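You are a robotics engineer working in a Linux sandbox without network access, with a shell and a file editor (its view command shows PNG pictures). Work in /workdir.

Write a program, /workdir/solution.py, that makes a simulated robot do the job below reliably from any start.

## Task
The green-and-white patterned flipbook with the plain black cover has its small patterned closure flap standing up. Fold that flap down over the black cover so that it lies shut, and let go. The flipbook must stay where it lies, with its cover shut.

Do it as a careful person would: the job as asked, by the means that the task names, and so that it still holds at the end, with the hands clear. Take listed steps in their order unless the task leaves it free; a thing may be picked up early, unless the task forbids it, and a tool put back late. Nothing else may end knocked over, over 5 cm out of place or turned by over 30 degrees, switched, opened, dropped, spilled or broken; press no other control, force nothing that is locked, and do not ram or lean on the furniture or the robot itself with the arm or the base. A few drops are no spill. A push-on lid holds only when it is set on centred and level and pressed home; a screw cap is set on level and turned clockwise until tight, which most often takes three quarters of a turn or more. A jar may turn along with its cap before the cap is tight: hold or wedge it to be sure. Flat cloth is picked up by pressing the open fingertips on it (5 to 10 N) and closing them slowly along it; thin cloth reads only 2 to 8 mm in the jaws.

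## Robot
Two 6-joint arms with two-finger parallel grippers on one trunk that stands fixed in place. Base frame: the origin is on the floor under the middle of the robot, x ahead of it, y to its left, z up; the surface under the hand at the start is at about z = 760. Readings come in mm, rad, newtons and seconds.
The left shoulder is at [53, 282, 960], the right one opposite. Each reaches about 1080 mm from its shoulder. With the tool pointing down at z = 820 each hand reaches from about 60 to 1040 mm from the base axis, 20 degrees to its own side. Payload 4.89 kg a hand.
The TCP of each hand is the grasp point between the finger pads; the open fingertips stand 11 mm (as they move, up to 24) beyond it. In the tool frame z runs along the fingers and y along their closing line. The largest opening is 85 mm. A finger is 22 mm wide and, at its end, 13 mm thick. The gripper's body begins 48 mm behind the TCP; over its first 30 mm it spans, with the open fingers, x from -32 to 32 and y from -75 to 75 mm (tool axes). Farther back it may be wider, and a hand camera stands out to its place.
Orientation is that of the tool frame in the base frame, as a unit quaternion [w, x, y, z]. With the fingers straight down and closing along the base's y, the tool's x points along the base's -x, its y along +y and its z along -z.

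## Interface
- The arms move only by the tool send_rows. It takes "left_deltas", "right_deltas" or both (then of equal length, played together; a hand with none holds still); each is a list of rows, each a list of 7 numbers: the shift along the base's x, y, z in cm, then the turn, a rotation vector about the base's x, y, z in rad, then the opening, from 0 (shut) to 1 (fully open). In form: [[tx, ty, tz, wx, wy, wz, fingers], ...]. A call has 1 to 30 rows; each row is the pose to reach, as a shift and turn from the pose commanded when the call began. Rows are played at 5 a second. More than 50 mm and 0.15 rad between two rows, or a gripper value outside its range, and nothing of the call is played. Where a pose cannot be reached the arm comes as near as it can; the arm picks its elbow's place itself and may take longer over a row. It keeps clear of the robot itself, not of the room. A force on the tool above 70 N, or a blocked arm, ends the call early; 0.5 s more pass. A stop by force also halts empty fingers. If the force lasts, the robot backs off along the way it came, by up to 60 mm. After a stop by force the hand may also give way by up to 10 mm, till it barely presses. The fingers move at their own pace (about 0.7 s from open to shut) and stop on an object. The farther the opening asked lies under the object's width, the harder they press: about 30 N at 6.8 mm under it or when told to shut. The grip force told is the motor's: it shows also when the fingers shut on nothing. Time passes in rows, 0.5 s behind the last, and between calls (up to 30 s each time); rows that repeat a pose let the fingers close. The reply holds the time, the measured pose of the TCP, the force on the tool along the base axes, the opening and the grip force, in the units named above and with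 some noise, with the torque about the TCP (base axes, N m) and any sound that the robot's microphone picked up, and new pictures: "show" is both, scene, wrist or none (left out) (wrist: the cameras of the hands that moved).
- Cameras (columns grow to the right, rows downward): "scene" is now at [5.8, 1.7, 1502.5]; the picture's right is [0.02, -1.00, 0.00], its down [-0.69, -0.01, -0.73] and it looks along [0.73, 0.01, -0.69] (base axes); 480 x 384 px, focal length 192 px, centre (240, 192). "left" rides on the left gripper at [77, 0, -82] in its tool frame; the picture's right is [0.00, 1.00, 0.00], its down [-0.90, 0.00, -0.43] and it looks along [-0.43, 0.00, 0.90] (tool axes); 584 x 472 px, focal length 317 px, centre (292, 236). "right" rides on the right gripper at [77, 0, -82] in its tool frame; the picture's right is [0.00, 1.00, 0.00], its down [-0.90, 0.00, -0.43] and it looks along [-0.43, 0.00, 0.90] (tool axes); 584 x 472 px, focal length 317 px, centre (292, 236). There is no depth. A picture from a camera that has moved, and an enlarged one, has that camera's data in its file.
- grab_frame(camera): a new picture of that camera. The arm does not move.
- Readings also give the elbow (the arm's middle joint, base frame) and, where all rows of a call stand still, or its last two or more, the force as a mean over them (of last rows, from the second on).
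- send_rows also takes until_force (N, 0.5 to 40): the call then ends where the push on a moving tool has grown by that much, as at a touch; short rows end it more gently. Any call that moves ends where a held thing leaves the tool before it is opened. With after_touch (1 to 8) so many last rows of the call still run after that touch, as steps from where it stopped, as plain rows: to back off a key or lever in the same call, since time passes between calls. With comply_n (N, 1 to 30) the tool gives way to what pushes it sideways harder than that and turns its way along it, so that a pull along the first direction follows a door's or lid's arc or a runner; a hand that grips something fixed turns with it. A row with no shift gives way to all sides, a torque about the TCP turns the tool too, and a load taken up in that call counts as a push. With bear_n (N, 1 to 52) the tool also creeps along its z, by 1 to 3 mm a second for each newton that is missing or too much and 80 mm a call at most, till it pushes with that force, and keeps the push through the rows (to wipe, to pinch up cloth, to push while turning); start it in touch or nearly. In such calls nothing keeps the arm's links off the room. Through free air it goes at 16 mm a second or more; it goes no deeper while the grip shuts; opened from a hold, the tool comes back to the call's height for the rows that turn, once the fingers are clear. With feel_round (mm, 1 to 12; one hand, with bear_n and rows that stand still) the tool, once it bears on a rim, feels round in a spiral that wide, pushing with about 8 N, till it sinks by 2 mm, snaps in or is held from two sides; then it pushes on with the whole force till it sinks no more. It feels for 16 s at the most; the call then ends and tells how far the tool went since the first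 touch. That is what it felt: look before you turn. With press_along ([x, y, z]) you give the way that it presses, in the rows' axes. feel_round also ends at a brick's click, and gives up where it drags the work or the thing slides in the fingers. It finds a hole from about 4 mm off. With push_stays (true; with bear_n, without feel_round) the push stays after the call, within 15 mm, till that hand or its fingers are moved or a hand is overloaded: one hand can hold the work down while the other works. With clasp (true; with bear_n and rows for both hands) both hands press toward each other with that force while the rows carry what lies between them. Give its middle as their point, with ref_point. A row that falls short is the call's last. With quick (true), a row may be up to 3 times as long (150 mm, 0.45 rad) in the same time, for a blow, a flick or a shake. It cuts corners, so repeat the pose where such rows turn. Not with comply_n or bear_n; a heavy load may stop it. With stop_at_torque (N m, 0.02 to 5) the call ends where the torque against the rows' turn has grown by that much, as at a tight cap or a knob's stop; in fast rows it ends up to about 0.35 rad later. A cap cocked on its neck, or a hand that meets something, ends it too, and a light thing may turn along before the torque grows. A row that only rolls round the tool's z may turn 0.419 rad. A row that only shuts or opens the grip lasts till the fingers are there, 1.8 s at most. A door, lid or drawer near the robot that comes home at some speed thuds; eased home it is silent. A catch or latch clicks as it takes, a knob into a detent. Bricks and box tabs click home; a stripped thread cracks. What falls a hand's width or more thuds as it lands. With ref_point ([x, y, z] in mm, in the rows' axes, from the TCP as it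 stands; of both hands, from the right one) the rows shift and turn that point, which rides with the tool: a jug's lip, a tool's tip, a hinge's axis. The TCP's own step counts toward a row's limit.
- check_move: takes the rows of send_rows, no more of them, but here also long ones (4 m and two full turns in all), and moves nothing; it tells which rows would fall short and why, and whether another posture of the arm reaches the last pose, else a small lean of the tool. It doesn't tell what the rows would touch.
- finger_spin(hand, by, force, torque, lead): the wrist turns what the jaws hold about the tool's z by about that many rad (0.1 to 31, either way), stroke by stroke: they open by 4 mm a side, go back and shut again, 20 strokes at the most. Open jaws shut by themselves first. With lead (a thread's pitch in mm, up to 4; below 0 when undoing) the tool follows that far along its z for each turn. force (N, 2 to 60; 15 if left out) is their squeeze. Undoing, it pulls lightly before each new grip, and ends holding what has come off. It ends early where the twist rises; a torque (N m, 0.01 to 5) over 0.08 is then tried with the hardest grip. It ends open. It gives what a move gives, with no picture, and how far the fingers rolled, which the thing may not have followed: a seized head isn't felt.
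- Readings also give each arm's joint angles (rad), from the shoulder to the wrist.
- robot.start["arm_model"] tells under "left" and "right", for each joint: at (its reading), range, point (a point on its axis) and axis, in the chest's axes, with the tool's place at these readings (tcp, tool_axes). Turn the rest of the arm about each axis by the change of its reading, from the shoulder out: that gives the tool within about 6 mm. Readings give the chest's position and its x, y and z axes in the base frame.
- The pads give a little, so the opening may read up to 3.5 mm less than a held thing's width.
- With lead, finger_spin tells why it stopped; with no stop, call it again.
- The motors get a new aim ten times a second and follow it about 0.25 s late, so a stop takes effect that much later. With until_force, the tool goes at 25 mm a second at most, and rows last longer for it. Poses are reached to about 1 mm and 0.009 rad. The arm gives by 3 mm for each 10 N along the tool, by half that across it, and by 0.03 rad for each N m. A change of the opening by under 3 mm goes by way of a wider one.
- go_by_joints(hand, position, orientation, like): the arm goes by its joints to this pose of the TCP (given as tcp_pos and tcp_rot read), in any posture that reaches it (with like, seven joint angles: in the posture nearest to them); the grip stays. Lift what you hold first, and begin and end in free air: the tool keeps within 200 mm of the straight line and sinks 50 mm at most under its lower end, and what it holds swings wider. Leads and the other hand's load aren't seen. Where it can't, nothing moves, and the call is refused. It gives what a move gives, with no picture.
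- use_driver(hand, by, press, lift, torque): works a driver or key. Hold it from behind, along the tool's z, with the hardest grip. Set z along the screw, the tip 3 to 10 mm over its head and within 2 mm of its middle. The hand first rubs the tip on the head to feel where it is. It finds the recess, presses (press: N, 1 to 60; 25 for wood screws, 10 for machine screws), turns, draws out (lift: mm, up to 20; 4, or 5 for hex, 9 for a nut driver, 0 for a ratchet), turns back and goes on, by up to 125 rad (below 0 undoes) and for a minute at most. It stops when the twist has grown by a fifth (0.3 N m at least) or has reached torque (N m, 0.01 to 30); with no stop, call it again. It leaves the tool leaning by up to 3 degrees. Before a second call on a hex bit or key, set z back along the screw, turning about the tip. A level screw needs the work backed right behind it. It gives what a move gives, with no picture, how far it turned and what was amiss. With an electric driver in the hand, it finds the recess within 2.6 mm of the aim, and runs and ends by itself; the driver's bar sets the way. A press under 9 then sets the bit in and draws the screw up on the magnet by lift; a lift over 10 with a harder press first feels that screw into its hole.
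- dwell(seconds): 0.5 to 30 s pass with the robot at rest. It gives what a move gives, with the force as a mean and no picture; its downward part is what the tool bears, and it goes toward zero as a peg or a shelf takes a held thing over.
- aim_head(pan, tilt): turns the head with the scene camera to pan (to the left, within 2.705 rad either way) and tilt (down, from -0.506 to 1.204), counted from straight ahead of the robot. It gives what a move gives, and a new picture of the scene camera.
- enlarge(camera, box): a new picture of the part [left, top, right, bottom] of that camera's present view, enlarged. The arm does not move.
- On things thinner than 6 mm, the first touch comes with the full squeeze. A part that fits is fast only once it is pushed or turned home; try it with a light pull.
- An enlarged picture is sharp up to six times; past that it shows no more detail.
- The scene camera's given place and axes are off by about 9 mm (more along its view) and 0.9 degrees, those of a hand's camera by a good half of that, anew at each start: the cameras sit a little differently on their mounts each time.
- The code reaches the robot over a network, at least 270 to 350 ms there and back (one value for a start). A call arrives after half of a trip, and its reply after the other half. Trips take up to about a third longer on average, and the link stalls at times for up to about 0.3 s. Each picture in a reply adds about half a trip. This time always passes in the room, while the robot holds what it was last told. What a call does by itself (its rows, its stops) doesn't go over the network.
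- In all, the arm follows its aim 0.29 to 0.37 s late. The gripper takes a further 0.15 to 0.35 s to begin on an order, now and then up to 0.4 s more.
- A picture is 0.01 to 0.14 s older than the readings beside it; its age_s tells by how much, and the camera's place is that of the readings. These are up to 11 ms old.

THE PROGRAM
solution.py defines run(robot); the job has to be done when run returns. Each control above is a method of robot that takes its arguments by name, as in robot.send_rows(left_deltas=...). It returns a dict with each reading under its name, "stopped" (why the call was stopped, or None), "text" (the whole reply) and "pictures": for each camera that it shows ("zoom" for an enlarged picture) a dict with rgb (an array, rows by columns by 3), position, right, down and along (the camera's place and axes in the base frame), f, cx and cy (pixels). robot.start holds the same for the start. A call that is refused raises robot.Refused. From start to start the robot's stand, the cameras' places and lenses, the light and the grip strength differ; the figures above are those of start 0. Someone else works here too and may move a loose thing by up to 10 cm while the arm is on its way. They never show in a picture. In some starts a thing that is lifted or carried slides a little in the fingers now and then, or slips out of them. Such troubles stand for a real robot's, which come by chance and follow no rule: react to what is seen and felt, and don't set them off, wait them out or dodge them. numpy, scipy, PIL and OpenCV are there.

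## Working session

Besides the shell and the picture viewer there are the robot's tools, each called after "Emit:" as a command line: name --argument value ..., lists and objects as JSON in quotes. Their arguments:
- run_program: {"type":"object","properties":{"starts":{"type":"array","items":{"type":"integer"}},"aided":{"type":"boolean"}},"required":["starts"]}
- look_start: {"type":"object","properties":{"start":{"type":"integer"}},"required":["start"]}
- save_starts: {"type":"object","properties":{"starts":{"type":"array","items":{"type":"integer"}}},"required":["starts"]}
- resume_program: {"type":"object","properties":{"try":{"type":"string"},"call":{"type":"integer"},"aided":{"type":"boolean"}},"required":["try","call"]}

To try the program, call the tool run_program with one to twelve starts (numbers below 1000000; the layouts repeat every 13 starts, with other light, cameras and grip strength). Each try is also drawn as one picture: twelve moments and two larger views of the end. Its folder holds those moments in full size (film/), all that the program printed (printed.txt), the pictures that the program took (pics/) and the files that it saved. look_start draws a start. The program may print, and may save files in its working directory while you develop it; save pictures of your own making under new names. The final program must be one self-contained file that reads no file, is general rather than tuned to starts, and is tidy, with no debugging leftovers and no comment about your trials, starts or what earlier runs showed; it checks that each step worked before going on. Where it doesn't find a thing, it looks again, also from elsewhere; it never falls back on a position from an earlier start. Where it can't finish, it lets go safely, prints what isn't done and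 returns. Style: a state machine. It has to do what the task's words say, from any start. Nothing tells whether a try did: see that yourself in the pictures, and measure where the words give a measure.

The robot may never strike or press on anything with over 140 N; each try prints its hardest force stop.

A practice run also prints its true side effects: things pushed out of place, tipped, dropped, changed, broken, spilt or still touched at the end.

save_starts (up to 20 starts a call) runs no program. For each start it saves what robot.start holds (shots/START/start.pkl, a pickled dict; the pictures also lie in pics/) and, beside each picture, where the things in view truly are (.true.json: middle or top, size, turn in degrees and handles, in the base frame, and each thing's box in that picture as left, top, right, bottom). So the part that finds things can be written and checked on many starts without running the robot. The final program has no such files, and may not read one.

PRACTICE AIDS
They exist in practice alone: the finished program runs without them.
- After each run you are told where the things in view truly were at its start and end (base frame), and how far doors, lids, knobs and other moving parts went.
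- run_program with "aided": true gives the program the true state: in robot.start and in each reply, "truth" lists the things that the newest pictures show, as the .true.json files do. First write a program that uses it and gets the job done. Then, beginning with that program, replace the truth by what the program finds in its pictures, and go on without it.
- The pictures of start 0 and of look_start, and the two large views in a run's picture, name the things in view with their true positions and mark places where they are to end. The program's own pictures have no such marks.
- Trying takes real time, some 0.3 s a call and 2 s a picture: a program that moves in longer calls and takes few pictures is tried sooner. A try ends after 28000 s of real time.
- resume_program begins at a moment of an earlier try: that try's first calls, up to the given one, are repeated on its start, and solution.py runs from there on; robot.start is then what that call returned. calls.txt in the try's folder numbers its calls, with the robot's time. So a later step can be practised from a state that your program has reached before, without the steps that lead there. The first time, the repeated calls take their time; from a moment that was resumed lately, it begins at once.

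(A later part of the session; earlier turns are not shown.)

Emit:
run_program --starts '[1,2,3,4,5,6,7,8,9,10,11,12]' --aided true

```text
start 1: the program ran to its end; ended at 37 s after 19 calls; force stops 0; side effects: none; picture: runs/006_start1/film.png
truly, at the start (base frame, mm): closure flap middle [916.0, -2.0, 776.0], turned to 85.0 degrees (shut 0.0, open 178.0); backing card middle [715.0, -275.0, 760.0], turned -84.0 degrees; white yarn middle [757.0, -237.0, 762.0]; card scrap middle [695.0, 415.0, 760.0], turned -76.0 degrees; paste pot lid middle [875.0, -300.0, 807.0], turned -90.0 degrees; black card strip middle [723.0, 275.0, 760.0]; paste pot middle [875.0, -300.0, 785.0], turned -90.0 degrees; felt dauber middle [870.0, -380.0, 795.0], turned -90.0 degrees; patterned paper strip middle [749.0, 198.0, 761.0]; punch pliers middle [822.0, -105.0, 771.0], turned -69.0 degrees; corner rounder lever middle [876.0, 445.0, 809.0], turned to -0.0 degrees (shut 0.0, open 16.0); punch pliers handle middle [802.0, -70.0, 771.0], turned to -0.0 degrees (shut 0.0, open 19.0); mailing envelope middle [725.0, -515.0, 760.0], turned -93.0 degrees; red envelope flap middle [759.0, -517.0, 764.0], turned to 7.0 degrees (shut 0.0, open 175.0); gift tag middle [695.0, 570.0, 760.0], turned 8.0 degrees; white chenille tie middle [865.0, 277.0, 763.0]
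truly, at the end (base frame, mm): closure flap middle [929.0, 4.0, 764.0], turned to -0.0 degrees (shut 0.0, open 178.0); backing card middle [715.0, -275.0, 760.0], turned -84.0 degrees; white yarn middle [757.0, -237.0, 762.0]; punch pliers middle [822.0, -105.0, 771.0], turned -69.0 degrees; paste pot lid middle [875.0, -300.0, 807.0], turned -90.0 degrees; paste pot middle [875.0, -300.0, 785.0], turned -90.0 degrees; punch pliers handle middle [802.0, -70.0, 771.0], turned to -0.0 degrees (shut 0.0, open 19.0); felt dauber middle [870.0, -380.0, 795.0], turned -90.0 degrees; card scrap middle [695.0, 415.0, 760.0], turned -76.0 degrees; mailing envelope middle [725.0, -515.0, 760.0], turned -93.0 degrees; black card strip middle [723.0, 275.0, 760.0]; patterned paper strip middle [749.0, 198.0, 761.0]; corner rounder lever middle [876.0, 445.0, 809.0], turned to -0.0 degrees (shut 0.0, open 16.0); gift tag middle [695.0, 570.0, 760.0], turned 8.0 degrees; white chenille tie middle [865.0, 277.0, 763.0]; corner rounder middle [860.0, 445.0, 783.0], turned -90.0 degrees
truly, parts that move: closure flap turns from 0 (shut) to 178 (open) degrees: 85 at the start, -0 to 85 on the way, -0 at the end; corner rounder lever turns from 0 (shut) to 16 (open) degrees: -0 at the start, -0 to -0 on the way, -0 at the end; punch pliers handle turns from 0 (shut) to 19 (open) degrees: -0 at the start, -0 to -0 on the way, -0 at the end; red envelope flap turns from 0 (shut) to 175 (open) degrees: 7 at the start, 7 to 7 on the way, 7 at the end; black flipbook cover turns from 0 (shut) to 178 (open) degrees: -0 at the start, -0 to -0 on the way, -0 at the end; blue envelope flap turns from 0 (shut) to 175 (open) degrees: 150 at the start, 150 to 150 on the way, 150 at the end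; finished flipbook flap turns from -8 (shut) to 150 (open) degrees: -0 at the start, -0 to -0 on the way, -0 at the end
first flap=(85.0, [917.0, -1.0, 762.0], [0.44, -0.9, 0.0]) cover=None
far flap=(85.0, [917.0, -1.0, 762.0], [0.44, -0.9, 0.0]) cover=(-0.0, [981.0, 30.0, 762.0])
near flap=(85.0, [917.0, -1.0, 762.0], [0.44, -0.9, 0.0]) cover=(-0.0, [981.0, 30.0, 762.0])
STOPPED stopped in row 14 (right hand): the force on the tool changed by as much as was asked; the commanded pose now lies on the row's line, as far along as the tool got
  NOTE heard: thud
  NOTE stopped in row 14 (right hand): the force on the tool changed by as much as was asked; the commanded pose now lies on the row's line, as far along as the tool got
[17.6  8.7  2.6]
near2 flap=(-0.0, [917.0, -2.0, 762.0], [0.44, -0.9, 0.0]) cover=(-0.0, [982.0, 30.0, 762.0])

start 2: the program ran to its end; ended at 37 s after 19 calls; force stops 0; side effects: none; picture: runs/006_start2/film.png
truly, at the start (base frame, mm): closure flap middle [966.0, -2.0, 776.0], turned to 85.0 degrees (shut 0.0, open 178.0); backing card middle [765.0, -275.0, 760.0], turned -84.0 degrees; white yarn middle [807.0, -237.0, 762.0]; paste pot lid middle [925.0, -300.0, 807.0], turned -90.0 degrees; paste pot middle [925.0, -300.0, 785.0], turned -90.0 degrees; punch pliers middle [872.0, -105.0, 771.0], turned -69.0 degrees; felt dauber middle [920.0, -380.0, 795.0], turned -90.0 degrees; punch pliers handle middle [852.0, -70.0, 771.0], turned to -0.0 degrees (shut 0.0, open 19.0); black card strip middle [773.0, 275.0, 760.0]; mailing envelope middle [775.0, -515.0, 760.0], turned -93.0 degrees; red envelope flap middle [809.0, -517.0, 764.0], turned to 7.0 degrees (shut 0.0, open 175.0); patterned paper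 strip middle [799.0, 198.0, 761.0]; card scrap middle [745.0, 415.0, 760.0], turned -76.0 degrees; bead dish middle [1035.0, -370.0, 778.0], turned -90.0 degrees; white chenille tie middle [915.0, 277.0, 763.0]; sponge middle [935.0, -580.0, 776.0]
truly, at the end (base frame, mm): closure flap middle [979.0, 4.0, 764.0], turned to -0.0 degrees (shut 0.0, open 178.0); backing card middle [765.0, -275.0, 760.0], turned -84.0 degrees; white yarn middle [807.0, -237.0, 762.0]; punch pliers middle [872.0, -105.0, 771.0], turned -69.0 degrees; black card strip middle [773.0, 275.0, 760.0]; paste pot lid middle [925.0, -300.0, 807.0], turned -90.0 degrees; punch pliers handle middle [852.0, -70.0, 771.0], turned to -0.0 degrees (shut 0.0, open 19.0); patterned paper strip middle [799.0, 198.0, 761.0]; paste pot middle [925.0, -300.0, 785.0], turned -90.0 degrees; felt dauber middle [920.0, -380.0, 795.0], turned -90.0 degrees; card scrap middle [745.0, 415.0, 760.0], turned -76.0 degrees; white chenille tie middle [915.0, 277.0, 763.0]; white chenille tie middle [941.0, 265.0, 777.0]; finished flipbook cover middle [951.0, 256.0, 772.0], turned to -0.0 degrees (shut 0.0, open 160.0); finished flipbook middle [953.0, 245.0, 768.0], turned -90.0 degrees; finished flipbook flap middle [961.0, 228.0, 770.0], turned to -0.0 degrees (shut -8.0, open 150.0)
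truly, parts that move: closure flap turns from 0 (shut) to 178 (open) degrees: 85 at the start, -0 to 85 on the way, -0 at the end; punch pliers handle turns from 0 (shut) to 19 (open) degrees: -0 at the start, -0 to -0 on the way, -0 at the end; red envelope flap turns from 0 (shut) to 175 (open) degrees: 7 at the start, 7 to 7 on the way, 7 at the end; finished flipbook cover turns from 0 (shut) to 160 (open) degrees: -0 at the start, -0 to -0 on the way, -0 at the end; black flipbook cover turns from 0 (shut) to 178 (open) degrees: -0 at the start, -0 to -0 on the way, -0 at the end; blue envelope flap turns from 0 (shut) to 175 (open) degrees: 150 at the start, 150 to 150 on the way, 150 at the end; finished flipbook flap turns from -8 (shut) to 150 (open) degrees: -0 at the start, -0 to -0 on the way, -0 at the end
first flap=(85.0, [967.0, -1.0, 762.0], [0.44, -0.9, 0.0]) cover=None
far flap=(85.0, [967.0, -1.0, 762.0], [0.44, -0.9, 0.0]) cover=(-0.0, [1031.0, 30.0, 762.0])
near flap=(85.0, [967.0, -1.0, 762.0], [0.44, -0.9, 0.0]) cover=(-0.0, [1031.0, 30.0, 762.0])
STOPPED stopped in row 15 (right hand): the force on the tool changed by as much as was asked; the commanded pose now lies on the row's line, as far along as the tool got
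  NOTE heard: thud
  NOTE stopped in row 15 (right hand): the force on the tool changed by as much as was asked; the commanded pose now lies on the row's line, as far along as the tool got
[17.4  8.6  2.6]
near2 flap=(-0.0, [967.0, -2.0, 762.0], [0.44, -0.9, 0.0]) cover=(-0.0, [1032.0, 30.0, 762.0])

start 3: the program ran to its end; ended at 38 s after 19 calls; force stops 0; side effects: none; picture: runs/006_start3/film.png
truly, at the start (base frame, mm): closure flap middle [966.0, -52.0, 776.0], turned to 85.0 degrees (shut 0.0, open 178.0); backing card middle [765.0, -325.0, 760.0], turned -84.0 degrees; card scrap middle [745.0, 365.0, 760.0], turned -76.0 degrees; black card strip middle [773.0, 225.0, 760.0]; white yarn middle [807.0, -287.0, 762.0]; patterned paper strip middle [799.0, 148.0, 761.0]; paste pot lid middle [925.0, -350.0, 807.0], turned -90.0 degrees; paste pot middle [925.0, -350.0, 785.0], turned -90.0 degrees; mailing envelope middle [775.0, -565.0, 760.0], turned -93.0 degrees; felt dauber middle [920.0, -430.0, 795.0], turned -90.0 degrees; punch pliers middle [872.0, -155.0, 771.0], turned -69.0 degrees; gift tag middle [745.0, 520.0, 760.0], turned 8.0 degrees; red envelope flap middle [809.0, -567.0, 764.0], turned to 7.0 degrees (shut 0.0, open 175.0); punch pliers handle middle [852.0, -120.0, 771.0], turned to -0.0 degrees (shut 0.0, open 19.0); white chenille tie middle [915.0, 227.0, 763.0]; corner rounder lever middle [926.0, 395.0, 809.0], turned to -0.0 degrees (shut 0.0, open 16.0)
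truly, at the end (base frame, mm): closure flap middle [978.0, -45.0, 764.0], turned to -0.0 degrees (shut 0.0, open 178.0); backing card middle [765.0, -325.0, 760.0], turned -84.0 degrees; white yarn middle [807.0, -287.0, 762.0]; card scrap middle [745.0, 365.0, 760.0], turned -76.0 degrees; black card strip middle [773.0, 225.0, 760.0]; punch pliers middle [872.0, -155.0, 771.0], turned -69.0 degrees; punch pliers handle middle [852.0, -120.0, 771.0], turned to -0.0 degrees (shut 0.0, open 19.0); patterned paper strip middle [799.0, 148.0, 761.0]; paste pot lid middle [925.0, -350.0, 807.0], turned -90.0 degrees; paste pot middle [925.0, -350.0, 785.0], turned -90.0 degrees; gift tag middle [745.0, 520.0, 760.0], turned 8.0 degrees; felt dauber middle [920.0, -430.0, 795.0], turned -90.0 degrees; white chenille tie middle [915.0, 227.0, 763.0]; corner rounder lever middle [926.0, 395.0, 809.0], turned to -0.0 degrees (shut 0.0, open 16.0); white chenille tie middle [941.0, 215.0, 777.0]; corner rounder middle [910.0, 395.0, 783.0], turned -90.0 degrees
truly, parts that move: closure flap turns from 0 (shut) to 178 (open) degrees: 85 at the start, -0 to 85 on the way, -0 at the end; red envelope flap turns from 0 (shut) to 175 (open) degrees: 7 at the start, 7 to 7 on the way, 7 at the end; punch pliers handle turns from 0 (shut) to 19 (open) degrees: -0 at the start, -0 to -0 on the way, -0 at the end; corner rounder lever turns from 0 (shut) to 16 (open) degrees: -0 at the start, -0 to -0 on the way, -0 at the end; black flipbook cover turns from 0 (shut) to 178 (open) degrees: -0 at the start, -0 to -0 on the way, -0 at the end; blue envelope flap turns from 0 (shut) to 175 (open) degrees: 150 at the start, 150 to 150 on the way, 150 at the end; finished flipbook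 flap turns from -8 (shut) to 150 (open) degrees: -0 at the start, -0 to -0 on the way, -0 at the end
first flap=(85.0, [967.0, -51.0, 762.0], [0.44, -0.9, 0.0]) cover=None
far flap=(85.0, [967.0, -51.0, 762.0], [0.44, -0.9, 0.0]) cover=(-0.0, [1031.0, -20.0, 762.0])
near flap=(85.0, [967.0, -51.0, 762.0], [0.44, -0.9, 0.0]) cover=(-0.0, [1031.0, -20.0, 762.0])
STOPPED stopped in row 16 (right hand): the force on the tool changed by as much as was asked; the commanded pose now lies on the row's line, as far along as the tool got
  NOTE heard: thud
  NOTE stopped in row 16 (right hand): the force on the tool changed by as much as was asked; the commanded pose now lies on the row's line, as far along as the tool got
[17.   7.9  2.5]
near2 flap=(-0.0, [966.0, -51.0, 762.0], [0.44, -0.9, 0.0]) cover=(-0.0, [1031.0, -20.0, 762.0])

start 4: the program ran to its end; ended at 36 s after 19 calls; force stops 0; side effects: none; picture: runs/006_start4/film.png
truly, at the start (base frame, mm): closure flap middle [916.0, -2.0, 776.0], turned to 85.0 degrees (shut 0.0, open 178.0); backing card middle [715.0, -275.0, 760.0], turned -84.0 degrees; white yarn middle [757.0, -237.0, 762.0]; black card strip middle [723.0, 275.0, 760.0]; patterned paper strip middle [749.0, 198.0, 761.0]; paste pot lid middle [875.0, -300.0, 807.0], turned -90.0 degrees; mailing envelope middle [725.0, -515.0, 760.0], turned -93.0 degrees; card scrap middle [695.0, 415.0, 760.0], turned -76.0 degrees; red envelope flap middle [759.0, -517.0, 764.0], turned to 7.0 degrees (shut 0.0, open 175.0); paste pot middle [875.0, -300.0, 785.0], turned -90.0 degrees; felt dauber middle [870.0, -380.0, 795.0], turned -90.0 degrees; punch pliers middle [822.0, -105.0, 771.0], turned -69.0 degrees; punch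 pliers handle middle [802.0, -69.0, 771.0], turned to -0.0 degrees (shut 0.0, open 19.0); white chenille tie middle [865.0, 277.0, 763.0]
truly, at the end (base frame, mm): closure flap middle [929.0, 6.0, 764.0], turned to -0.0 degrees (shut 0.0, open 178.0); backing card middle [715.0, -275.0, 760.0], turned -84.0 degrees; white yarn middle [757.0, -237.0, 762.0]; punch pliers middle [822.0, -105.0, 771.0], turned -69.0 degrees; paste pot lid middle [875.0, -300.0, 807.0], turned -90.0 degrees; paste pot middle [875.0, -300.0, 785.0], turned -90.0 degrees; punch pliers handle middle [802.0, -69.0, 771.0], turned to -0.0 degrees (shut 0.0, open 19.0); felt dauber middle [870.0, -380.0, 795.0], turned -90.0 degrees; mailing envelope middle [725.0, -515.0, 760.0], turned -93.0 degrees; black card strip middle [723.0, 275.0, 760.0]; patterned paper strip middle [749.0, 198.0, 761.0]; card scrap middle [695.0, 415.0, 760.0], turned -76.0 degrees; bead dish middle [985.0, -370.0, 778.0], turned -90.0 degrees; sponge middle [885.0, -580.0, 776.0]; patterned flipbook middle [952.0, 17.0, 762.0], turned -90.0 degrees; bead jar lid middle [1005.0, -475.0, 844.0], turned -90.0 degrees
truly, parts that move: closure flap turns from 0 (shut) to 178 (open) degrees: 85 at the start, -0 to 85 on the way, -0 at the end; red envelope flap turns from 0 (shut) to 175 (open) degrees: 7 at the start, 7 to 7 on the way, 7 at the end; punch pliers handle turns from 0 (shut) to 19 (open) degrees: -0 at the start, -0 to -0 on the way, -0 at the end; black flipbook cover turns from 0 (shut) to 178 (open) degrees: -0 at the start, -0 to -0 on the way, -0 at the end; blue envelope flap turns from 0 (shut) to 175 (open) degrees: 150 at the start, 150 to 150 on the way, 150 at the end; finished flipbook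 flap turns from -8 (shut) to 150 (open) degrees: -0 at the start, -0 to -0 on the way, -0 at the end
first flap=(85.0, [917.0, -1.0, 762.0], [0.44, -0.9, 0.0]) cover=None
far flap=(85.0, [917.0, -1.0, 762.0], [0.44, -0.9, 0.0]) cover=(-0.0, [981.0, 30.0, 762.0])
near flap=(85.0, [917.0, -1.0, 762.0], [0.44, -0.9, 0.0]) cover=(-0.0, [981.0, 30.0, 762.0])
STOPPED stopped in row 14 (right hand): the force on the tool changed by as much as was asked; the commanded pose now lies on the row's line, as far along as the tool got
  NOTE heard: thud
  NOTE stopped in row 14 (right hand): the force on the tool changed by as much as was asked; the commanded pose now lies on the row's line, as far along as the tool got
[17.1  8.9  2.6]
near2 flap=(-0.0, [917.0, 0.0, 762.0], [0.44, -0.9, 0.0]) cover=(-0.0, [981.0, 31.0, 762.0])

start 5: the program ran to its end; ended at 36 s after 19 calls; force stops 0; side effects: none; picture: runs/006_start5/film.png
truly, at the start (base frame, mm): closure flap middle [966.0, -2.0, 776.0], turned to 85.0 degrees (shut 0.0, open 178.0); black card strip middle [773.0, 275.0, 760.0]; patterned paper strip middle [799.0, 198.0, 761.0]; backing card middle [765.0, -275.0, 760.0], turned -84.0 degrees; white yarn middle [807.0, -237.0, 762.0]; card scrap middle [745.0, 415.0, 760.0], turned -76.0 degrees; mailing envelope middle [775.0, -515.0, 760.0], turned -93.0 degrees; paste pot lid middle [925.0, -300.0, 807.0], turned -90.0 degrees; red envelope flap middle [809.0, -517.0, 764.0], turned to 7.0 degrees (shut 0.0, open 175.0); white chenille tie middle [915.0, 277.0, 763.0]; felt dauber middle [920.0, -380.0, 795.0], turned -90.0 degrees; white chenille tie middle [941.0, 265.0, 777.0]; paste pot middle [925.0, -300.0, 785.0], turned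 -90.0 degrees; finished flipbook cover middle [951.0, 256.0, 772.0], turned to -0.0 degrees (shut 0.0, open 160.0); finished flipbook middle [953.0, 245.0, 768.0], turned -90.0 degrees; finished flipbook flap middle [961.0, 228.0, 770.0], turned to -0.0 degrees (shut -8.0, open 150.0)
truly, at the end (base frame, mm): closure flap middle [979.0, 5.0, 764.0], turned to -0.0 degrees (shut 0.0, open 178.0); backing card middle [765.0, -275.0, 760.0], turned -84.0 degrees; white yarn middle [807.0, -237.0, 762.0]; black card strip middle [773.0, 275.0, 760.0]; patterned paper strip middle [799.0, 198.0, 761.0]; card scrap middle [745.0, 415.0, 760.0], turned -76.0 degrees; punch pliers middle [872.0, -105.0, 771.0], turned -69.0 degrees; paste pot lid middle [925.0, -300.0, 807.0], turned -90.0 degrees; punch pliers handle middle [852.0, -70.0, 771.0], turned to -0.0 degrees (shut 0.0, open 19.0); paste pot middle [925.0, -300.0, 785.0], turned -90.0 degrees; mailing envelope middle [775.0, -515.0, 760.0], turned -93.0 degrees; felt dauber middle [920.0, -380.0, 795.0], turned -90.0 degrees; white chenille tie middle [915.0, 277.0, 763.0]; white chenille tie middle [941.0, 265.0, 777.0]; finished flipbook cover middle [951.0, 256.0, 772.0], turned to -0.0 degrees (shut 0.0, open 160.0); finished flipbook middle [953.0, 245.0, 768.0], turned -90.0 degrees
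truly, parts that move: closure flap turns from 0 (shut) to 178 (open) degrees: 85 at the start, -0 to 85 on the way, -0 at the end; red envelope flap turns from 0 (shut) to 175 (open) degrees: 7 at the start, 7 to 7 on the way, 7 at the end; finished flipbook cover turns from 0 (shut) to 160 (open) degrees: -0 at the start, -0 to -0 on the way, -0 at the end; finished flipbook flap turns from -8 (shut) to 150 (open) degrees: -0 at the start, -0 to -0 on the way, -0 at the end; corner rounder lever turns from 0 (shut) to 16 (open) degrees: -0 at the start, -0 to -0 on the way, -0 at the end; punch pliers handle turns from 0 (shut) to 19 (open) degrees: -0 at the start, -0 to -0 on the way, -0 at the end; black flipbook cover turns from 0 (shut) to 178 (open) degrees: -0 at the start, -0 to -0 on the way, -0 at the end; blue envelope flap turns from 0 (shut) to 175 (open) degrees: 150 at the start, 150 to 150 on the way, 150 at the end
first flap=(85.0, [967.0, -1.0, 762.0], [0.44, -0.9, 0.0]) cover=None
far flap=(85.0, [967.0, -1.0, 762.0], [0.44, -0.9, 0.0]) cover=(-0.0, [1031.0, 30.0, 762.0])
near flap=(85.0, [967.0, -1.0, 762.0], [0.44, -0.9, 0.0]) cover=(-0.0, [1031.0, 30.0, 762.0])
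STOPPED stopped in row 15 (right hand): the force on the tool changed by as much as was asked; the commanded pose now lies on the row's line, as far along as the tool got
  NOTE heard: thud
  NOTE stopped in row 15 (right hand): the force on the tool changed by as much as was asked; the commanded pose now lies on the row's line, as far along as the tool got
[17.   8.4  2.8]
near2 flap=(-0.0, [967.0, -1.0, 762.0], [0.44, -0.9, 0.0]) cover=(-0.0, [1032.0, 30.0, 762.0])

start 6: the program ran to its end; ended at 37 s after 19 calls; force stops 0; side effects: none; picture: runs/006_start6/film.png
truly, at the start (base frame, mm): closure flap middle [966.0, -52.0, 776.0], turned to 85.0 degrees (shut 0.0, open 178.0); backing card middle [765.0, -325.0, 760.0], turned -84.0 degrees; white yarn middle [807.0, -287.0, 762.0]; mailing envelope middle [775.0, -565.0, 760.0], turned -93.0 degrees; paste pot lid middle [925.0, -350.0, 807.0], turned -90.0 degrees; red envelope flap middle [809.0, -567.0, 764.0], turned to 7.0 degrees (shut 0.0, open 175.0); felt dauber middle [920.0, -430.0, 795.0], turned -90.0 degrees; paste pot middle [925.0, -350.0, 785.0], turned -90.0 degrees; punch pliers middle [872.0, -155.0, 771.0], turned -69.0 degrees; punch pliers handle middle [852.0, -119.0, 771.0], turned to -0.0 degrees (shut 0.0, open 19.0); black card strip middle [773.0, 225.0, 760.0]; patterned paper strip middle [799.0, 148.0, 761.0]; sponge middle [935.0, -630.0, 776.0]; bead dish middle [1035.0, -420.0, 778.0], turned -90.0 degrees; card scrap middle [745.0, 365.0, 760.0], turned -76.0 degrees; bead jar middle [1055.0, -525.0, 804.0], turned -90.0 degrees
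truly, at the end (base frame, mm): closure flap middle [979.0, -46.0, 764.0], turned to -0.0 degrees (shut 0.0, open 178.0); backing card middle [765.0, -325.0, 760.0], turned -84.0 degrees; white yarn middle [807.0, -287.0, 762.0]; punch pliers middle [872.0, -155.0, 771.0], turned -69.0 degrees; punch pliers handle middle [852.0, -119.0, 771.0], turned to -0.0 degrees (shut 0.0, open 19.0); paste pot lid middle [925.0, -350.0, 807.0], turned -90.0 degrees; paste pot middle [925.0, -350.0, 785.0], turned -90.0 degrees; felt dauber middle [920.0, -430.0, 795.0], turned -90.0 degrees; black card strip middle [773.0, 225.0, 760.0]; patterned paper strip middle [799.0, 148.0, 761.0]; card scrap middle [745.0, 365.0, 760.0], turned -76.0 degrees
truly, parts that move: closure flap turns from 0 (shut) to 178 (open) degrees: 85 at the start, -0 to 85 on the way, -0 at the end; red envelope flap turns from 0 (shut) to 175 (open) degrees: 7 at the start, 7 to 7 on the way, 7 at the end; punch pliers handle turns from 0 (shut) to 19 (open) degrees: -0 at the start, -0 to -0 on the way, -0 at the end; black flipbook cover turns from 0 (shut) to 178 (open) degrees: -0 at the start, -0 to -0 on the way, -0 at the end; blue envelope flap turns from 0 (shut) to 175 (open) degrees: 150 at the start, 150 to 150 on the way, 150 at the end; finished flipbook flap turns from -8 (shut) to 150 (open) degrees: -0 at the start, -0 to -0 on the way, -0 at the end
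first flap=(85.0, [967.0, -51.0, 762.0], [0.44, -0.9, 0.0]) cover=None
far flap=(85.0, [967.0, -51.0, 762.0], [0.44, -0.9, 0.0]) cover=(-0.0, [1031.0, -20.0, 762.0])
near flap=(85.0, [967.0, -51.0, 762.0], [0.44, -0.9, 0.0]) cover=(-0.0, [1031.0, -20.0, 762.0])
STOPPED stopped in row 15 (right hand): the force on the tool changed by as much as was asked; the commanded pose now lies on the row's line, as far along as the tool got
  NOTE heard: thud
  NOTE stopped in row 15 (right hand): the force on the tool changed by as much as was asked; the commanded pose now lies on the row's line, as far along as the tool got
[17.   8.4  2.6]
near2 flap=(-0.0, [967.0, -52.0, 762.0], [0.44, -0.9, 0.0]) cover=(-0.0, [1031.0, -20.0, 762.0])

start 7: the program ran to its end; ended at 36 s after 19 calls; force stops 0; side effects: none; picture: runs/006_start7/film.png
truly, at the start (base frame, mm): closure flap middle [916.0, -2.0, 776.0], turned to 85.0 degrees (shut 0.0, open 178.0); backing card middle [715.0, -275.0, 760.0], turned -84.0 degrees; black card strip middle [723.0, 275.0, 760.0]; white yarn middle [757.0, -237.0, 762.0]; paste pot lid middle [875.0, -300.0, 807.0], turned -90.0 degrees; patterned paper strip middle [749.0, 198.0, 761.0]; felt dauber middle [870.0, -380.0, 795.0], turned -90.0 degrees; paste pot middle [875.0, -300.0, 785.0], turned -90.0 degrees; card scrap middle [695.0, 415.0, 760.0], turned -76.0 degrees; mailing envelope middle [725.0, -515.0, 760.0], turned -93.0 degrees; red envelope flap middle [759.0, -517.0, 764.0], turned to 7.0 degrees (shut 0.0, open 175.0); punch pliers middle [822.0, -105.0, 771.0], turned -69.0 degrees; white chenille tie middle [865.0, 277.0, 763.0]; punch pliers handle middle [802.0, -70.0, 771.0], turned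 to -0.0 degrees (shut 0.0, open 19.0); white chenille tie middle [891.0, 265.0, 777.0]; bead dish middle [985.0, -370.0, 778.0], turned -90.0 degrees
truly, at the end (base frame, mm): closure flap middle [929.0, 5.0, 764.0], turned to -0.0 degrees (shut 0.0, open 178.0); backing card middle [715.0, -275.0, 760.0], turned -84.0 degrees; white yarn middle [757.0, -237.0, 762.0]; punch pliers middle [822.0, -105.0, 771.0], turned -69.0 degrees; paste pot lid middle [875.0, -300.0, 807.0], turned -90.0 degrees; paste pot middle [875.0, -300.0, 785.0], turned -90.0 degrees; black card strip middle [723.0, 275.0, 760.0]; punch pliers handle middle [802.0, -70.0, 771.0], turned to -0.0 degrees (shut 0.0, open 19.0); felt dauber middle [870.0, -380.0, 795.0], turned -90.0 degrees; patterned paper strip middle [749.0, 198.0, 761.0]; mailing envelope middle [725.0, -515.0, 760.0], turned -93.0 degrees; card scrap middle [695.0, 415.0, 760.0], turned -76.0 degrees; white chenille tie middle [865.0, 277.0, 763.0]; white chenille tie middle [891.0, 265.0, 777.0]; bead dish middle [985.0, -370.0, 778.0], turned -90.0 degrees; finished flipbook cover middle [901.0, 256.0, 772.0], turned to -0.0 degrees (shut 0.0, open 160.0)
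truly, parts that move: closure flap turns from 0 (shut) to 178 (open) degrees: 85 at the start, -0 to 85 on the way, -0 at the end; red envelope flap turns from 0 (shut) to 175 (open) degrees: 7 at the start, 7 to 7 on the way, 7 at the end; punch pliers handle turns from 0 (shut) to 19 (open) degrees: -0 at the start, -0 to -0 on the way, -0 at the end; finished flipbook cover turns from 0 (shut) to 160 (open) degrees: -0 at the start, -0 to -0 on the way, -0 at the end; black flipbook cover turns from 0 (shut) to 178 (open) degrees: -0 at the start, -0 to -0 on the way, -0 at the end; blue envelope flap turns from 0 (shut) to 175 (open) degrees: 150 at the start, 150 to 150 on the way, 150 at the end; finished flipbook flap turns from -8 (shut) to 150 (open) degrees: -0 at the start, -0 to -0 on the way, -0 at the end
first flap=(85.0, [917.0, -1.0, 762.0], [0.44, -0.9, 0.0]) cover=None
far flap=(85.0, [917.0, -1.0, 762.0], [0.44, -0.9, 0.0]) cover=(-0.0, [981.0, 30.0, 762.0])
near flap=(85.0, [917.0, -1.0, 762.0], [0.44, -0.9, 0.0]) cover=(-0.0, [981.0, 30.0, 762.0])
STOPPED stopped in row 15 (right hand): the force on the tool changed by as much as was asked; the commanded pose now lies on the row's line, as far along as the tool got
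  NOTE heard: thud
  NOTE stopped in row 15 (right hand): the force on the tool changed by as much as was asked; the commanded pose now lies on the row's line, as far along as the tool got
[17.2  7.8  2.8]
near2 flap=(-0.0, [917.0, -1.0, 762.0], [0.44, -0.9, 0.0]) cover=(-0.0, [982.0, 30.0, 762.0])

start 8: the program ran to its end; ended at 38 s after 19 calls; force stops 0; side effects: none; picture: runs/006_start8/film.png
truly, at the start (base frame, mm): closure flap middle [966.0, -2.0, 776.0], turned to 85.0 degrees (shut 0.0, open 178.0); backing card middle [765.0, -275.0, 760.0], turned -84.0 degrees; black card strip middle [773.0, 275.0, 760.0]; white yarn middle [807.0, -237.0, 762.0]; patterned paper strip middle [799.0, 198.0, 761.0]; card scrap middle [745.0, 415.0, 760.0], turned -76.0 degrees; white chenille tie middle [915.0, 277.0, 763.0]; punch pliers middle [872.0, -105.0, 771.0], turned -69.0 degrees; white chenille tie middle [941.0, 265.0, 777.0]; paste pot lid middle [925.0, -300.0, 807.0], turned -90.0 degrees; punch pliers handle middle [852.0, -70.0, 771.0], turned to -0.0 degrees (shut 0.0, open 19.0); finished flipbook cover middle [951.0, 256.0, 772.0], turned to -0.0 degrees (shut 0.0, open 160.0); finished flipbook middle [953.0, 245.0, 768.0], turned -90.0 degrees; finished flipbook flap middle [961.0, 228.0, 770.0], turned to -0.0 degrees (shut -8.0, open 150.0); corner rounder lever middle [926.0, 445.0, 809.0], turned to -0.0 degrees (shut 0.0, open 16.0); paste pot middle [925.0, -300.0, 785.0], turned -90.0 degrees
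truly, at the end (base frame, mm): closure flap middle [978.0, 4.0, 764.0], turned to -0.0 degrees (shut 0.0, open 178.0); backing card middle [765.0, -275.0, 760.0], turned -84.0 degrees; white yarn middle [807.0, -237.0, 762.0]; black card strip middle [773.0, 275.0, 760.0]; patterned paper strip middle [799.0, 198.0, 761.0]; card scrap middle [745.0, 415.0, 760.0], turned -76.0 degrees; punch pliers middle [872.0, -105.0, 771.0], turned -69.0 degrees; paste pot lid middle [925.0, -300.0, 807.0], turned -90.0 degrees; punch pliers handle middle [852.0, -70.0, 771.0], turned to -0.0 degrees (shut 0.0, open 19.0); white chenille tie middle [915.0, 277.0, 763.0]; paste pot middle [925.0, -300.0, 785.0], turned -90.0 degrees; white chenille tie middle [941.0, 265.0, 777.0]; felt dauber middle [920.0, -380.0, 795.0], turned -90.0 degrees; finished flipbook cover middle [951.0, 256.0, 772.0], turned to -0.0 degrees (shut 0.0, open 160.0); finished flipbook middle [953.0, 245.0, 768.0], turned -90.0 degrees; finished flipbook flap middle [961.0, 228.0, 770.0], turned to -0.0 degrees (shut -8.0, open 150.0)
truly, parts that move: closure flap turns from 0 (shut) to 178 (open) degrees: 85 at the start, -0 to 85 on the way, -0 at the end; punch pliers handle turns from 0 (shut) to 19 (open) degrees: -0 at the start, -0 to -0 on the way, -0 at the end; finished flipbook cover turns from 0 (shut) to 160 (open) degrees: -0 at the start, -0 to -0 on the way, -0 at the end; finished flipbook flap turns from -8 (shut) to 150 (open) degrees: -0 at the start, -0 to -0 on the way, -0 at the end; corner rounder lever turns from 0 (shut) to 16 (open) degrees: -0 at the start, -0 to -0 on the way, -0 at the end; red envelope flap turns from 0 (shut) to 175 (open) degrees: 7 at the start,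 7 to 7 on the way, 7 at the end; black flipbook cover turns from 0 (shut) to 178 (open) degrees: -0 at the start, -0 to -0 on the way, -0 at the end; blue envelope flap turns from 0 (shut) to 175 (open) degrees: 150 at the start, 150 to 150 on the way, 150 at the end
first flap=(85.0, [967.0, -1.0, 762.0], [0.44, -0.9, 0.0]) cover=None
far flap=(85.0, [967.0, -1.0, 762.0], [0.44, -0.9, 0.0]) cover=(-0.0, [1031.0, 30.0, 762.0])
near flap=(85.0, [967.0, -1.0, 762.0], [0.44, -0.9, 0.0]) cover=(-0.0, [1031.0, 30.0, 762.0])
STOPPED stopped in row 15 (right hand): the force on the tool changed by as much as was asked; the commanded pose now lies on the row's line, as far along as the tool got
  NOTE heard: thud
  NOTE stopped in row 15 (right hand): the force on the tool changed by as much as was asked; the commanded pose now lies on the row's line, as far along as the tool got
[17.2  7.6  2.5]
near2 flap=(-0.0, [966.0, -1.0, 762.0], [0.44, -0.9, 0.0]) cover=(-0.0, [1031.0, 30.0, 762.0])

start 9: the program ran to its end; ended at 38 s after 19 calls; force stops 0; side effects: none; picture: runs/006_start9/film.png
truly, at the start (base frame, mm): closure flap middle [966.0, -52.0, 776.0], turned to 85.0 degrees (shut 0.0, open 178.0); black card strip middle [773.0, 225.0, 760.0]; patterned paper strip middle [799.0, 148.0, 761.0]; card scrap middle [745.0, 365.0, 760.0], turned -76.0 degrees; backing card middle [765.0, -325.0, 760.0], turned -84.0 degrees; white chenille tie middle [915.0, 227.0, 763.0]; white yarn middle [807.0, -287.0, 762.0]; white chenille tie middle [941.0, 215.0, 777.0]; finished flipbook cover middle [951.0, 206.0, 772.0], turned to -0.0 degrees (shut 0.0, open 160.0); finished flipbook middle [953.0, 195.0, 768.0], turned -90.0 degrees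; finished flipbook flap middle [961.0, 178.0, 770.0], turned to -0.0 degrees (shut -8.0, open 150.0); corner rounder middle [910.0, 395.0, 783.0], turned -90.0 degrees; white chenille tie middle [990.0, 182.0, 771.0]; gift tag middle [745.0, 520.0, 760.0], turned 8.0 degrees; round greeting tag middle [987.0, 163.0, 764.0], turned -74.0 degrees; mailing envelope middle [775.0, -565.0, 760.0], turned -93.0 degrees
truly, at the end (base frame, mm): closure flap middle [979.0, -45.0, 764.0], turned to -0.0 degrees (shut 0.0, open 178.0); backing card middle [765.0, -325.0, 760.0], turned -84.0 degrees; black card strip middle [773.0, 225.0, 760.0]; white yarn middle [807.0, -287.0, 762.0]; patterned paper strip middle [799.0, 148.0, 761.0]; card scrap middle [745.0, 365.0, 760.0], turned -76.0 degrees; punch pliers middle [872.0, -155.0, 771.0], turned -69.0 degrees; white chenille tie middle [915.0, 227.0, 763.0]; punch pliers handle middle [852.0, -120.0, 771.0], turned to -0.0 degrees (shut 0.0, open 19.0); white chenille tie middle [941.0, 215.0, 777.0]; finished flipbook cover middle [951.0, 206.0, 772.0], turned to -0.0 degrees (shut 0.0, open 160.0); finished flipbook middle [953.0, 195.0, 768.0], turned -90.0 degrees; paste pot lid middle [925.0, -350.0, 807.0], turned -90.0 degrees; finished flipbook flap middle [961.0, 178.0, 770.0], turned to -0.0 degrees (shut -8.0, open 150.0); paste pot middle [925.0, -350.0, 785.0], turned -90.0 degrees; corner rounder middle [910.0, 395.0, 783.0], turned -90.0 degrees
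truly, parts that move: closure flap turns from 0 (shut) to 178 (open) degrees: 85 at the start, -0 to 85 on the way, -0 at the end; finished flipbook cover turns from 0 (shut) to 160 (open) degrees: -0 at the start, -0 to -0 on the way, -0 at the end; finished flipbook flap turns from -8 (shut) to 150 (open) degrees: -0 at the start, -0 to -0 on the way, -0 at the end; corner rounder lever turns from 0 (shut) to 16 (open) degrees: -0 at the start, -0 to -0 on the way, -0 at the end; punch pliers handle turns from 0 (shut) to 19 (open) degrees: -0 at the start, -0 to -0 on the way, -0 at the end; black flipbook cover turns from 0 (shut) to 178 (open) degrees: -0 at the start, -0 to -0 on the way, -0 at the end; blue envelope flap turns from 0 (shut) to 175 (open) degrees: 150 at the start, 150 to 150 on the way, 150 at the end
first flap=(85.0, [967.0, -51.0, 762.0], [0.44, -0.9, 0.0]) cover=None
far flap=(85.0, [967.0, -51.0, 762.0], [0.44, -0.9, 0.0]) cover=(-0.0, [1031.0, -20.0, 762.0])
near flap=(85.0, [967.0, -51.0, 762.0], [0.44, -0.9, 0.0]) cover=(-0.0, [1031.0, -20.0, 762.0])
STOPPED stopped in row 16 (right hand): the force on the tool changed by as much as was asked; the commanded pose now lies on the row's line, as far along as the tool got
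  NOTE heard: thud
  NOTE stopped in row 16 (right hand): the force on the tool changed by as much as was asked; the commanded pose now lies on the row's line, as far along as the tool got
[17.1  8.2  2.5]
near2 flap=(-0.0, [967.0, -51.0, 762.0], [0.44, -0.9, 0.0]) cover=(-0.0, [1032.0, -20.0, 762.0])

start 10: the program ran to its end; ended at 36 s after 19 calls; force stops 0; side effects: none; picture: runs/006_start10/film.png
truly, at the start (base frame, mm): closure flap middle [916.0, -2.0, 776.0], turned to 85.0 degrees (shut 0.0, open 178.0); black card strip middle [723.0, 275.0, 760.0]; patterned paper strip middle [749.0, 198.0, 761.0]; backing card middle [715.0, -275.0, 760.0], turned -84.0 degrees; white yarn middle [757.0, -237.0, 762.0]; paste pot lid middle [875.0, -300.0, 807.0], turned -90.0 degrees; card scrap middle [695.0, 415.0, 760.0], turned -76.0 degrees; white chenille tie middle [865.0, 277.0, 763.0]; punch pliers middle [822.0, -105.0, 771.0], turned -69.0 degrees; white chenille tie middle [891.0, 265.0, 777.0]; paste pot middle [875.0, -300.0, 785.0], turned -90.0 degrees; finished flipbook cover middle [901.0, 256.0, 772.0], turned to -0.0 degrees (shut 0.0, open 160.0); punch pliers handle middle [802.0, -70.0, 771.0], turned to -0.0 degrees (shut 0.0, open 19.0); finished flipbook middle [903.0, 245.0, 768.0], turned -90.0 degrees; finished flipbook flap middle [911.0, 228.0, 770.0], turned to -0.0 degrees (shut -8.0, open 150.0); felt dauber middle [870.0, -380.0, 795.0], turned -90.0 degrees
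truly, at the end (base frame, mm): closure flap middle [929.0, 5.0, 764.0], turned to -0.0 degrees (shut 0.0, open 178.0); backing card middle [715.0, -275.0, 760.0], turned -84.0 degrees; white yarn middle [757.0, -237.0, 762.0]; black card strip middle [723.0, 275.0, 760.0]; patterned paper strip middle [749.0, 198.0, 761.0]; punch pliers middle [822.0, -105.0, 771.0], turned -69.0 degrees; paste pot lid middle [875.0, -300.0, 807.0], turned -90.0 degrees; card scrap middle [695.0, 415.0, 760.0], turned -76.0 degrees; paste pot middle [875.0, -300.0, 785.0], turned -90.0 degrees; white chenille tie middle [865.0, 277.0, 763.0]; punch pliers handle middle [802.0, -70.0, 771.0], turned to -0.0 degrees (shut 0.0, open 19.0); white chenille tie middle [891.0, 265.0, 777.0]; felt dauber middle [870.0, -380.0, 795.0], turned -90.0 degrees; finished flipbook cover middle [901.0, 256.0, 772.0], turned to -0.0 degrees (shut 0.0, open 160.0); mailing envelope middle [725.0, -515.0, 760.0], turned -93.0 degrees; finished flipbook middle [903.0, 245.0, 768.0], turned -90.0 degrees
truly, parts that move: closure flap turns from 0 (shut) to 178 (open) degrees: 85 at the start, -0 to 85 on the way, -0 at the end; finished flipbook cover turns from 0 (shut) to 160 (open) degrees: -0 at the start, -0 to -0 on the way, -0 at the end; punch pliers handle turns from 0 (shut) to 19 (open) degrees: -0 at the start, -0 to -0 on the way, -0 at the end; finished flipbook flap turns from -8 (shut) to 150 (open) degrees: -0 at the start, -0 to -0 on the way, -0 at the end; corner rounder lever turns from 0 (shut) to 16 (open) degrees: -0 at the start, -0 to -0 on the way, -0 at the end; black flipbook cover turns from 0 (shut) to 178 (open) degrees: -0 at the start, -0 to -0 on the way, -0 at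 the end; blue envelope flap turns from 0 (shut) to 175 (open) degrees: 150 at the start, 150 to 150 on the way, 150 at the end
first flap=(85.0, [917.0, -1.0, 762.0], [0.44, -0.9, 0.0]) cover=None
far flap=(85.0, [917.0, -1.0, 762.0], [0.44, -0.9, 0.0]) cover=(-0.0, [981.0, 30.0, 762.0])
near flap=(85.0, [917.0, -1.0, 762.0], [0.44, -0.9, 0.0]) cover=(-0.0, [981.0, 30.0, 762.0])
STOPPED stopped in row 15 (right hand): the force on the tool changed by as much as was asked; the commanded pose now lies on the row's line, as far along as the tool got
  NOTE heard: thud
  NOTE stopped in row 15 (right hand): the force on the tool changed by as much as was asked; the commanded pose now lies on the row's line, as far along as the tool got
[17.2  8.4  2.6]
near2 flap=(-0.0, [917.0, -1.0, 762.0], [0.44, -0.9, 0.0]) cover=(-0.0, [982.0, 31.0, 762.0])

start 11: the program ran to its end; ended at 36 s after 19 calls; force stops 0; side effects: none; picture: runs/006_start11/film.png
truly, at the start (base frame, mm): closure flap middle [966.0, -2.0, 776.0], turned to 85.0 degrees (shut 0.0, open 178.0); backing card middle [765.0, -275.0, 760.0], turned -84.0 degrees; white yarn middle [807.0, -237.0, 762.0]; black card strip middle [773.0, 275.0, 760.0]; card scrap middle [745.0, 415.0, 760.0], turned -76.0 degrees; patterned paper strip middle [799.0, 198.0, 761.0]; punch pliers middle [872.0, -105.0, 771.0], turned -69.0 degrees; paste pot lid middle [925.0, -300.0, 807.0], turned -90.0 degrees; punch pliers handle middle [852.0, -70.0, 771.0], turned to -0.0 degrees (shut 0.0, open 19.0); paste pot middle [925.0, -300.0, 785.0], turned -90.0 degrees; felt dauber middle [920.0, -380.0, 795.0], turned -90.0 degrees; mailing envelope middle [775.0, -515.0, 760.0], turned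 -93.0 degrees; red envelope flap middle [809.0, -517.0, 764.0], turned to 7.0 degrees (shut 0.0, open 175.0); gift tag middle [745.0, 570.0, 760.0], turned 8.0 degrees; white chenille tie middle [915.0, 277.0, 763.0]; corner rounder lever middle [926.0, 445.0, 809.0], turned to -0.0 degrees (shut 0.0, open 16.0)
truly, at the end (base frame, mm): closure flap middle [979.0, 5.0, 764.0], turned to -0.0 degrees (shut 0.0, open 178.0); backing card middle [765.0, -275.0, 760.0], turned -84.0 degrees; white yarn middle [807.0, -237.0, 762.0]; punch pliers middle [872.0, -105.0, 771.0], turned -69.0 degrees; paste pot lid middle [925.0, -300.0, 807.0], turned -90.0 degrees; punch pliers handle middle [852.0, -70.0, 771.0], turned to -0.0 degrees (shut 0.0, open 19.0); black card strip middle [773.0, 275.0, 760.0]; paste pot middle [925.0, -300.0, 785.0], turned -90.0 degrees; mailing envelope middle [775.0, -515.0, 760.0], turned -93.0 degrees; card scrap middle [745.0, 415.0, 760.0], turned -76.0 degrees; felt dauber middle [920.0, -380.0, 795.0], turned -90.0 degrees; patterned paper strip middle [799.0, 198.0, 761.0]; gift tag middle [745.0, 570.0, 760.0], turned 8.0 degrees; white chenille tie middle [915.0, 277.0, 763.0]; corner rounder lever middle [926.0, 445.0, 809.0], turned to -0.0 degrees (shut 0.0, open 16.0); white chenille tie middle [941.0, 265.0, 777.0]
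truly, parts that move: closure flap turns from 0 (shut) to 178 (open) degrees: 85 at the start, -0 to 85 on the way, -0 at the end; punch pliers handle turns from 0 (shut) to 19 (open) degrees: -0 at the start, -0 to -0 on the way, -0 at the end; red envelope flap turns from 0 (shut) to 175 (open) degrees: 7 at the start, 7 to 7 on the way, 7 at the end; corner rounder lever turns from 0 (shut) to 16 (open) degrees: -0 at the start, -0 to -0 on the way, -0 at the end; black flipbook cover turns from 0 (shut) to 178 (open) degrees: -0 at the start, -0 to -0 on the way, -0 at the end; blue envelope flap turns from 0 (shut) to 175 (open) degrees: 150 at the start, 150 to 150 on the way, 150 at the end; finished flipbook flap turns from -8 (shut) to 150 (open) degrees: -0 at the start, -0 to -0 on the way, -0 at the end
first flap=(85.0, [967.0, -1.0, 762.0], [0.44, -0.9, 0.0]) cover=None
far flap=(85.0, [967.0, -1.0, 762.0], [0.44, -0.9, 0.0]) cover=(-0.0, [1031.0, 30.0, 762.0])
near flap=(85.0, [967.0, -1.0, 762.0], [0.44, -0.9, 0.0]) cover=(-0.0, [1031.0, 30.0, 762.0])
STOPPED stopped in row 15 (right hand): the force on the tool changed by as much as was asked; the commanded pose now lies on the row's line, as far along as the tool got
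  NOTE heard: thud
  NOTE stopped in row 15 (right hand): the force on the tool changed by as much as was asked; the commanded pose now lies on the row's line, as far along as the tool got
[17.1  8.7  2.6]
near2 flap=(-0.0, [967.0, -1.0, 762.0], [0.44, -0.9, 0.0]) cover=(-0.0, [1032.0, 30.0, 762.0])

start 12: the program ran to its end; ended at 36 s after 19 calls; force stops 0; side effects: none; picture: runs/006_start12/film.png
truly, at the start (base frame, mm): closure flap middle [966.0, -2.0, 776.0], turned to 85.0 degrees (shut 0.0, open 178.0); backing card middle [765.0, -275.0, 760.0], turned -84.0 degrees; white yarn middle [807.0, -237.0, 762.0]; punch pliers middle [872.0, -105.0, 771.0], turned -69.0 degrees; black card strip middle [773.0, 275.0, 760.0]; patterned paper strip middle [799.0, 198.0, 761.0]; punch pliers handle middle [852.0, -70.0, 771.0], turned to -0.0 degrees (shut 0.0, open 19.0); paste pot lid middle [925.0, -300.0, 807.0], turned -90.0 degrees; mailing envelope middle [775.0, -515.0, 760.0], turned -93.0 degrees; paste pot middle [925.0, -300.0, 785.0], turned -90.0 degrees; red envelope flap middle [809.0, -517.0, 764.0], turned to 7.0 degrees (shut 0.0, open 175.0); felt dauber middle [920.0, -380.0, 795.0], turned -90.0 degrees; card scrap middle [745.0, 415.0, 760.0], turned -76.0 degrees
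truly, at the end (base frame, mm): closure flap middle [979.0, 5.0, 764.0], turned to -0.0 degrees (shut 0.0, open 178.0); backing card middle [765.0, -275.0, 760.0], turned -84.0 degrees; white yarn middle [807.0, -237.0, 762.0]; punch pliers middle [872.0, -105.0, 771.0], turned -69.0 degrees; paste pot lid middle [925.0, -300.0, 807.0], turned -90.0 degrees; punch pliers handle middle [852.0, -70.0, 771.0], turned to -0.0 degrees (shut 0.0, open 19.0); paste pot middle [925.0, -300.0, 785.0], turned -90.0 degrees; mailing envelope middle [775.0, -515.0, 760.0], turned -93.0 degrees; felt dauber middle [920.0, -380.0, 795.0], turned -90.0 degrees; black card strip middle [773.0, 275.0, 760.0]; patterned paper strip middle [799.0, 198.0, 761.0]; card scrap middle [745.0, 415.0, 760.0], turned -76.0 degrees; bead dish middle [1035.0, -370.0, 778.0], turned -90.0 degrees
truly, parts that move: closure flap turns from 0 (shut) to 178 (open) degrees: 85 at the start, -0 to 85 on the way, -0 at the end; punch pliers handle turns from 0 (shut) to 19 (open) degrees: -0 at the start, -0 to -0 on the way, -0 at the end; red envelope flap turns from 0 (shut) to 175 (open) degrees: 7 at the start, 7 to 7 on the way, 7 at the end; black flipbook cover turns from 0 (shut) to 178 (open) degrees: -0 at the start, -0 to -0 on the way, -0 at the end; blue envelope flap turns from 0 (shut) to 175 (open) degrees: 150 at the start, 150 to 150 on the way, 150 at the end; finished flipbook flap turns from -8 (shut) to 150 (open) degrees: -0 at the start, -0 to -0 on the way, -0 at the end
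first flap=(85.0, [967.0, -1.0, 762.0], [0.44, -0.9, 0.0]) cover=None
far flap=(85.0, [967.0, -1.0, 762.0], [0.44, -0.9, 0.0]) cover=(-0.0, [1031.0, 30.0, 762.0])
near flap=(85.0, [967.0, -1.0, 762.0], [0.44, -0.9, 0.0]) cover=(-0.0, [1031.0, 30.0, 762.0])
STOPPED stopped in row 15 (right hand): the force on the tool changed by as much as was asked; the commanded pose now lies on the row's line, as far along as the tool got
  NOTE heard: thud
  NOTE stopped in row 15 (right hand): the force on the tool changed by as much as was asked; the commanded pose now lies on the row's line, as far along as the tool got
[17.6  7.4  2.6]
near2 flap=(-0.0, [967.0, -1.0, 762.0], [0.44, -0.9, 0.0]) cover=(-0.0, [1032.0, 31.0, 762.0])
```

```bash
cd /workdir; ls runs/006_start1; cat > dev/data.py <<'EOF'
import pickle, glob, numpy as np
def load(prefix='006'):
    D={}
    for d in glob.glob(f'/workdir/runs/{prefix}_start*'):
        s=int(d.split('start')[-1])
        D[s]={e['tag']:e for e in pickle.load(open(d+'/log.pkl','rb'))}
    return dict(sorted(D.items()))
EOF
python3 - <<'EOF'
import sys; sys.path.insert(0,'/workdir/dev')
from data import *
import cv2
D=load()
rows=[]
ims=[cv2.resize(D[s]['near']['pic']['rgb'][110:380,150:440],None,fx=1.1,fy=1.1) for s in D]
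W=np.vstack([np.hstack(ims[i:i+4]) for i in range(0,12,4)])
cv2.imwrite('pics/m.png',W[...,::-1])
ims=[D[s]['z3']['pic']['rgb'][120:290,80:400] for s in D]
W=np.vstack([np.hstack(ims[i:i+4]) for i in range(0,12,4)])
cv2.imwrite('pics/m2.png',W[...,::-1])
print({k:v for k,v in D[1]['z3']['pic'].items() if k!='rgb'})
EOF
```

```text
calls.txt
film
film.png
log.pkl
pics
printed.txt
solution.py
{'position': array([9.7000e+00, 1.0000e-01, 1.5098e+03]), 'right': array([ 7.e-04, -1.e+00,  0.e+00]), 'down': array([-6.284e-01, -4.000e-04, -7.779e-01]), 'along': array([ 7.779e-01,  5.000e-04, -6.284e-01]), 'f': 716.1, 'cx': 249.0, 'cy': 198.0, 'age_s': 0.053}
```

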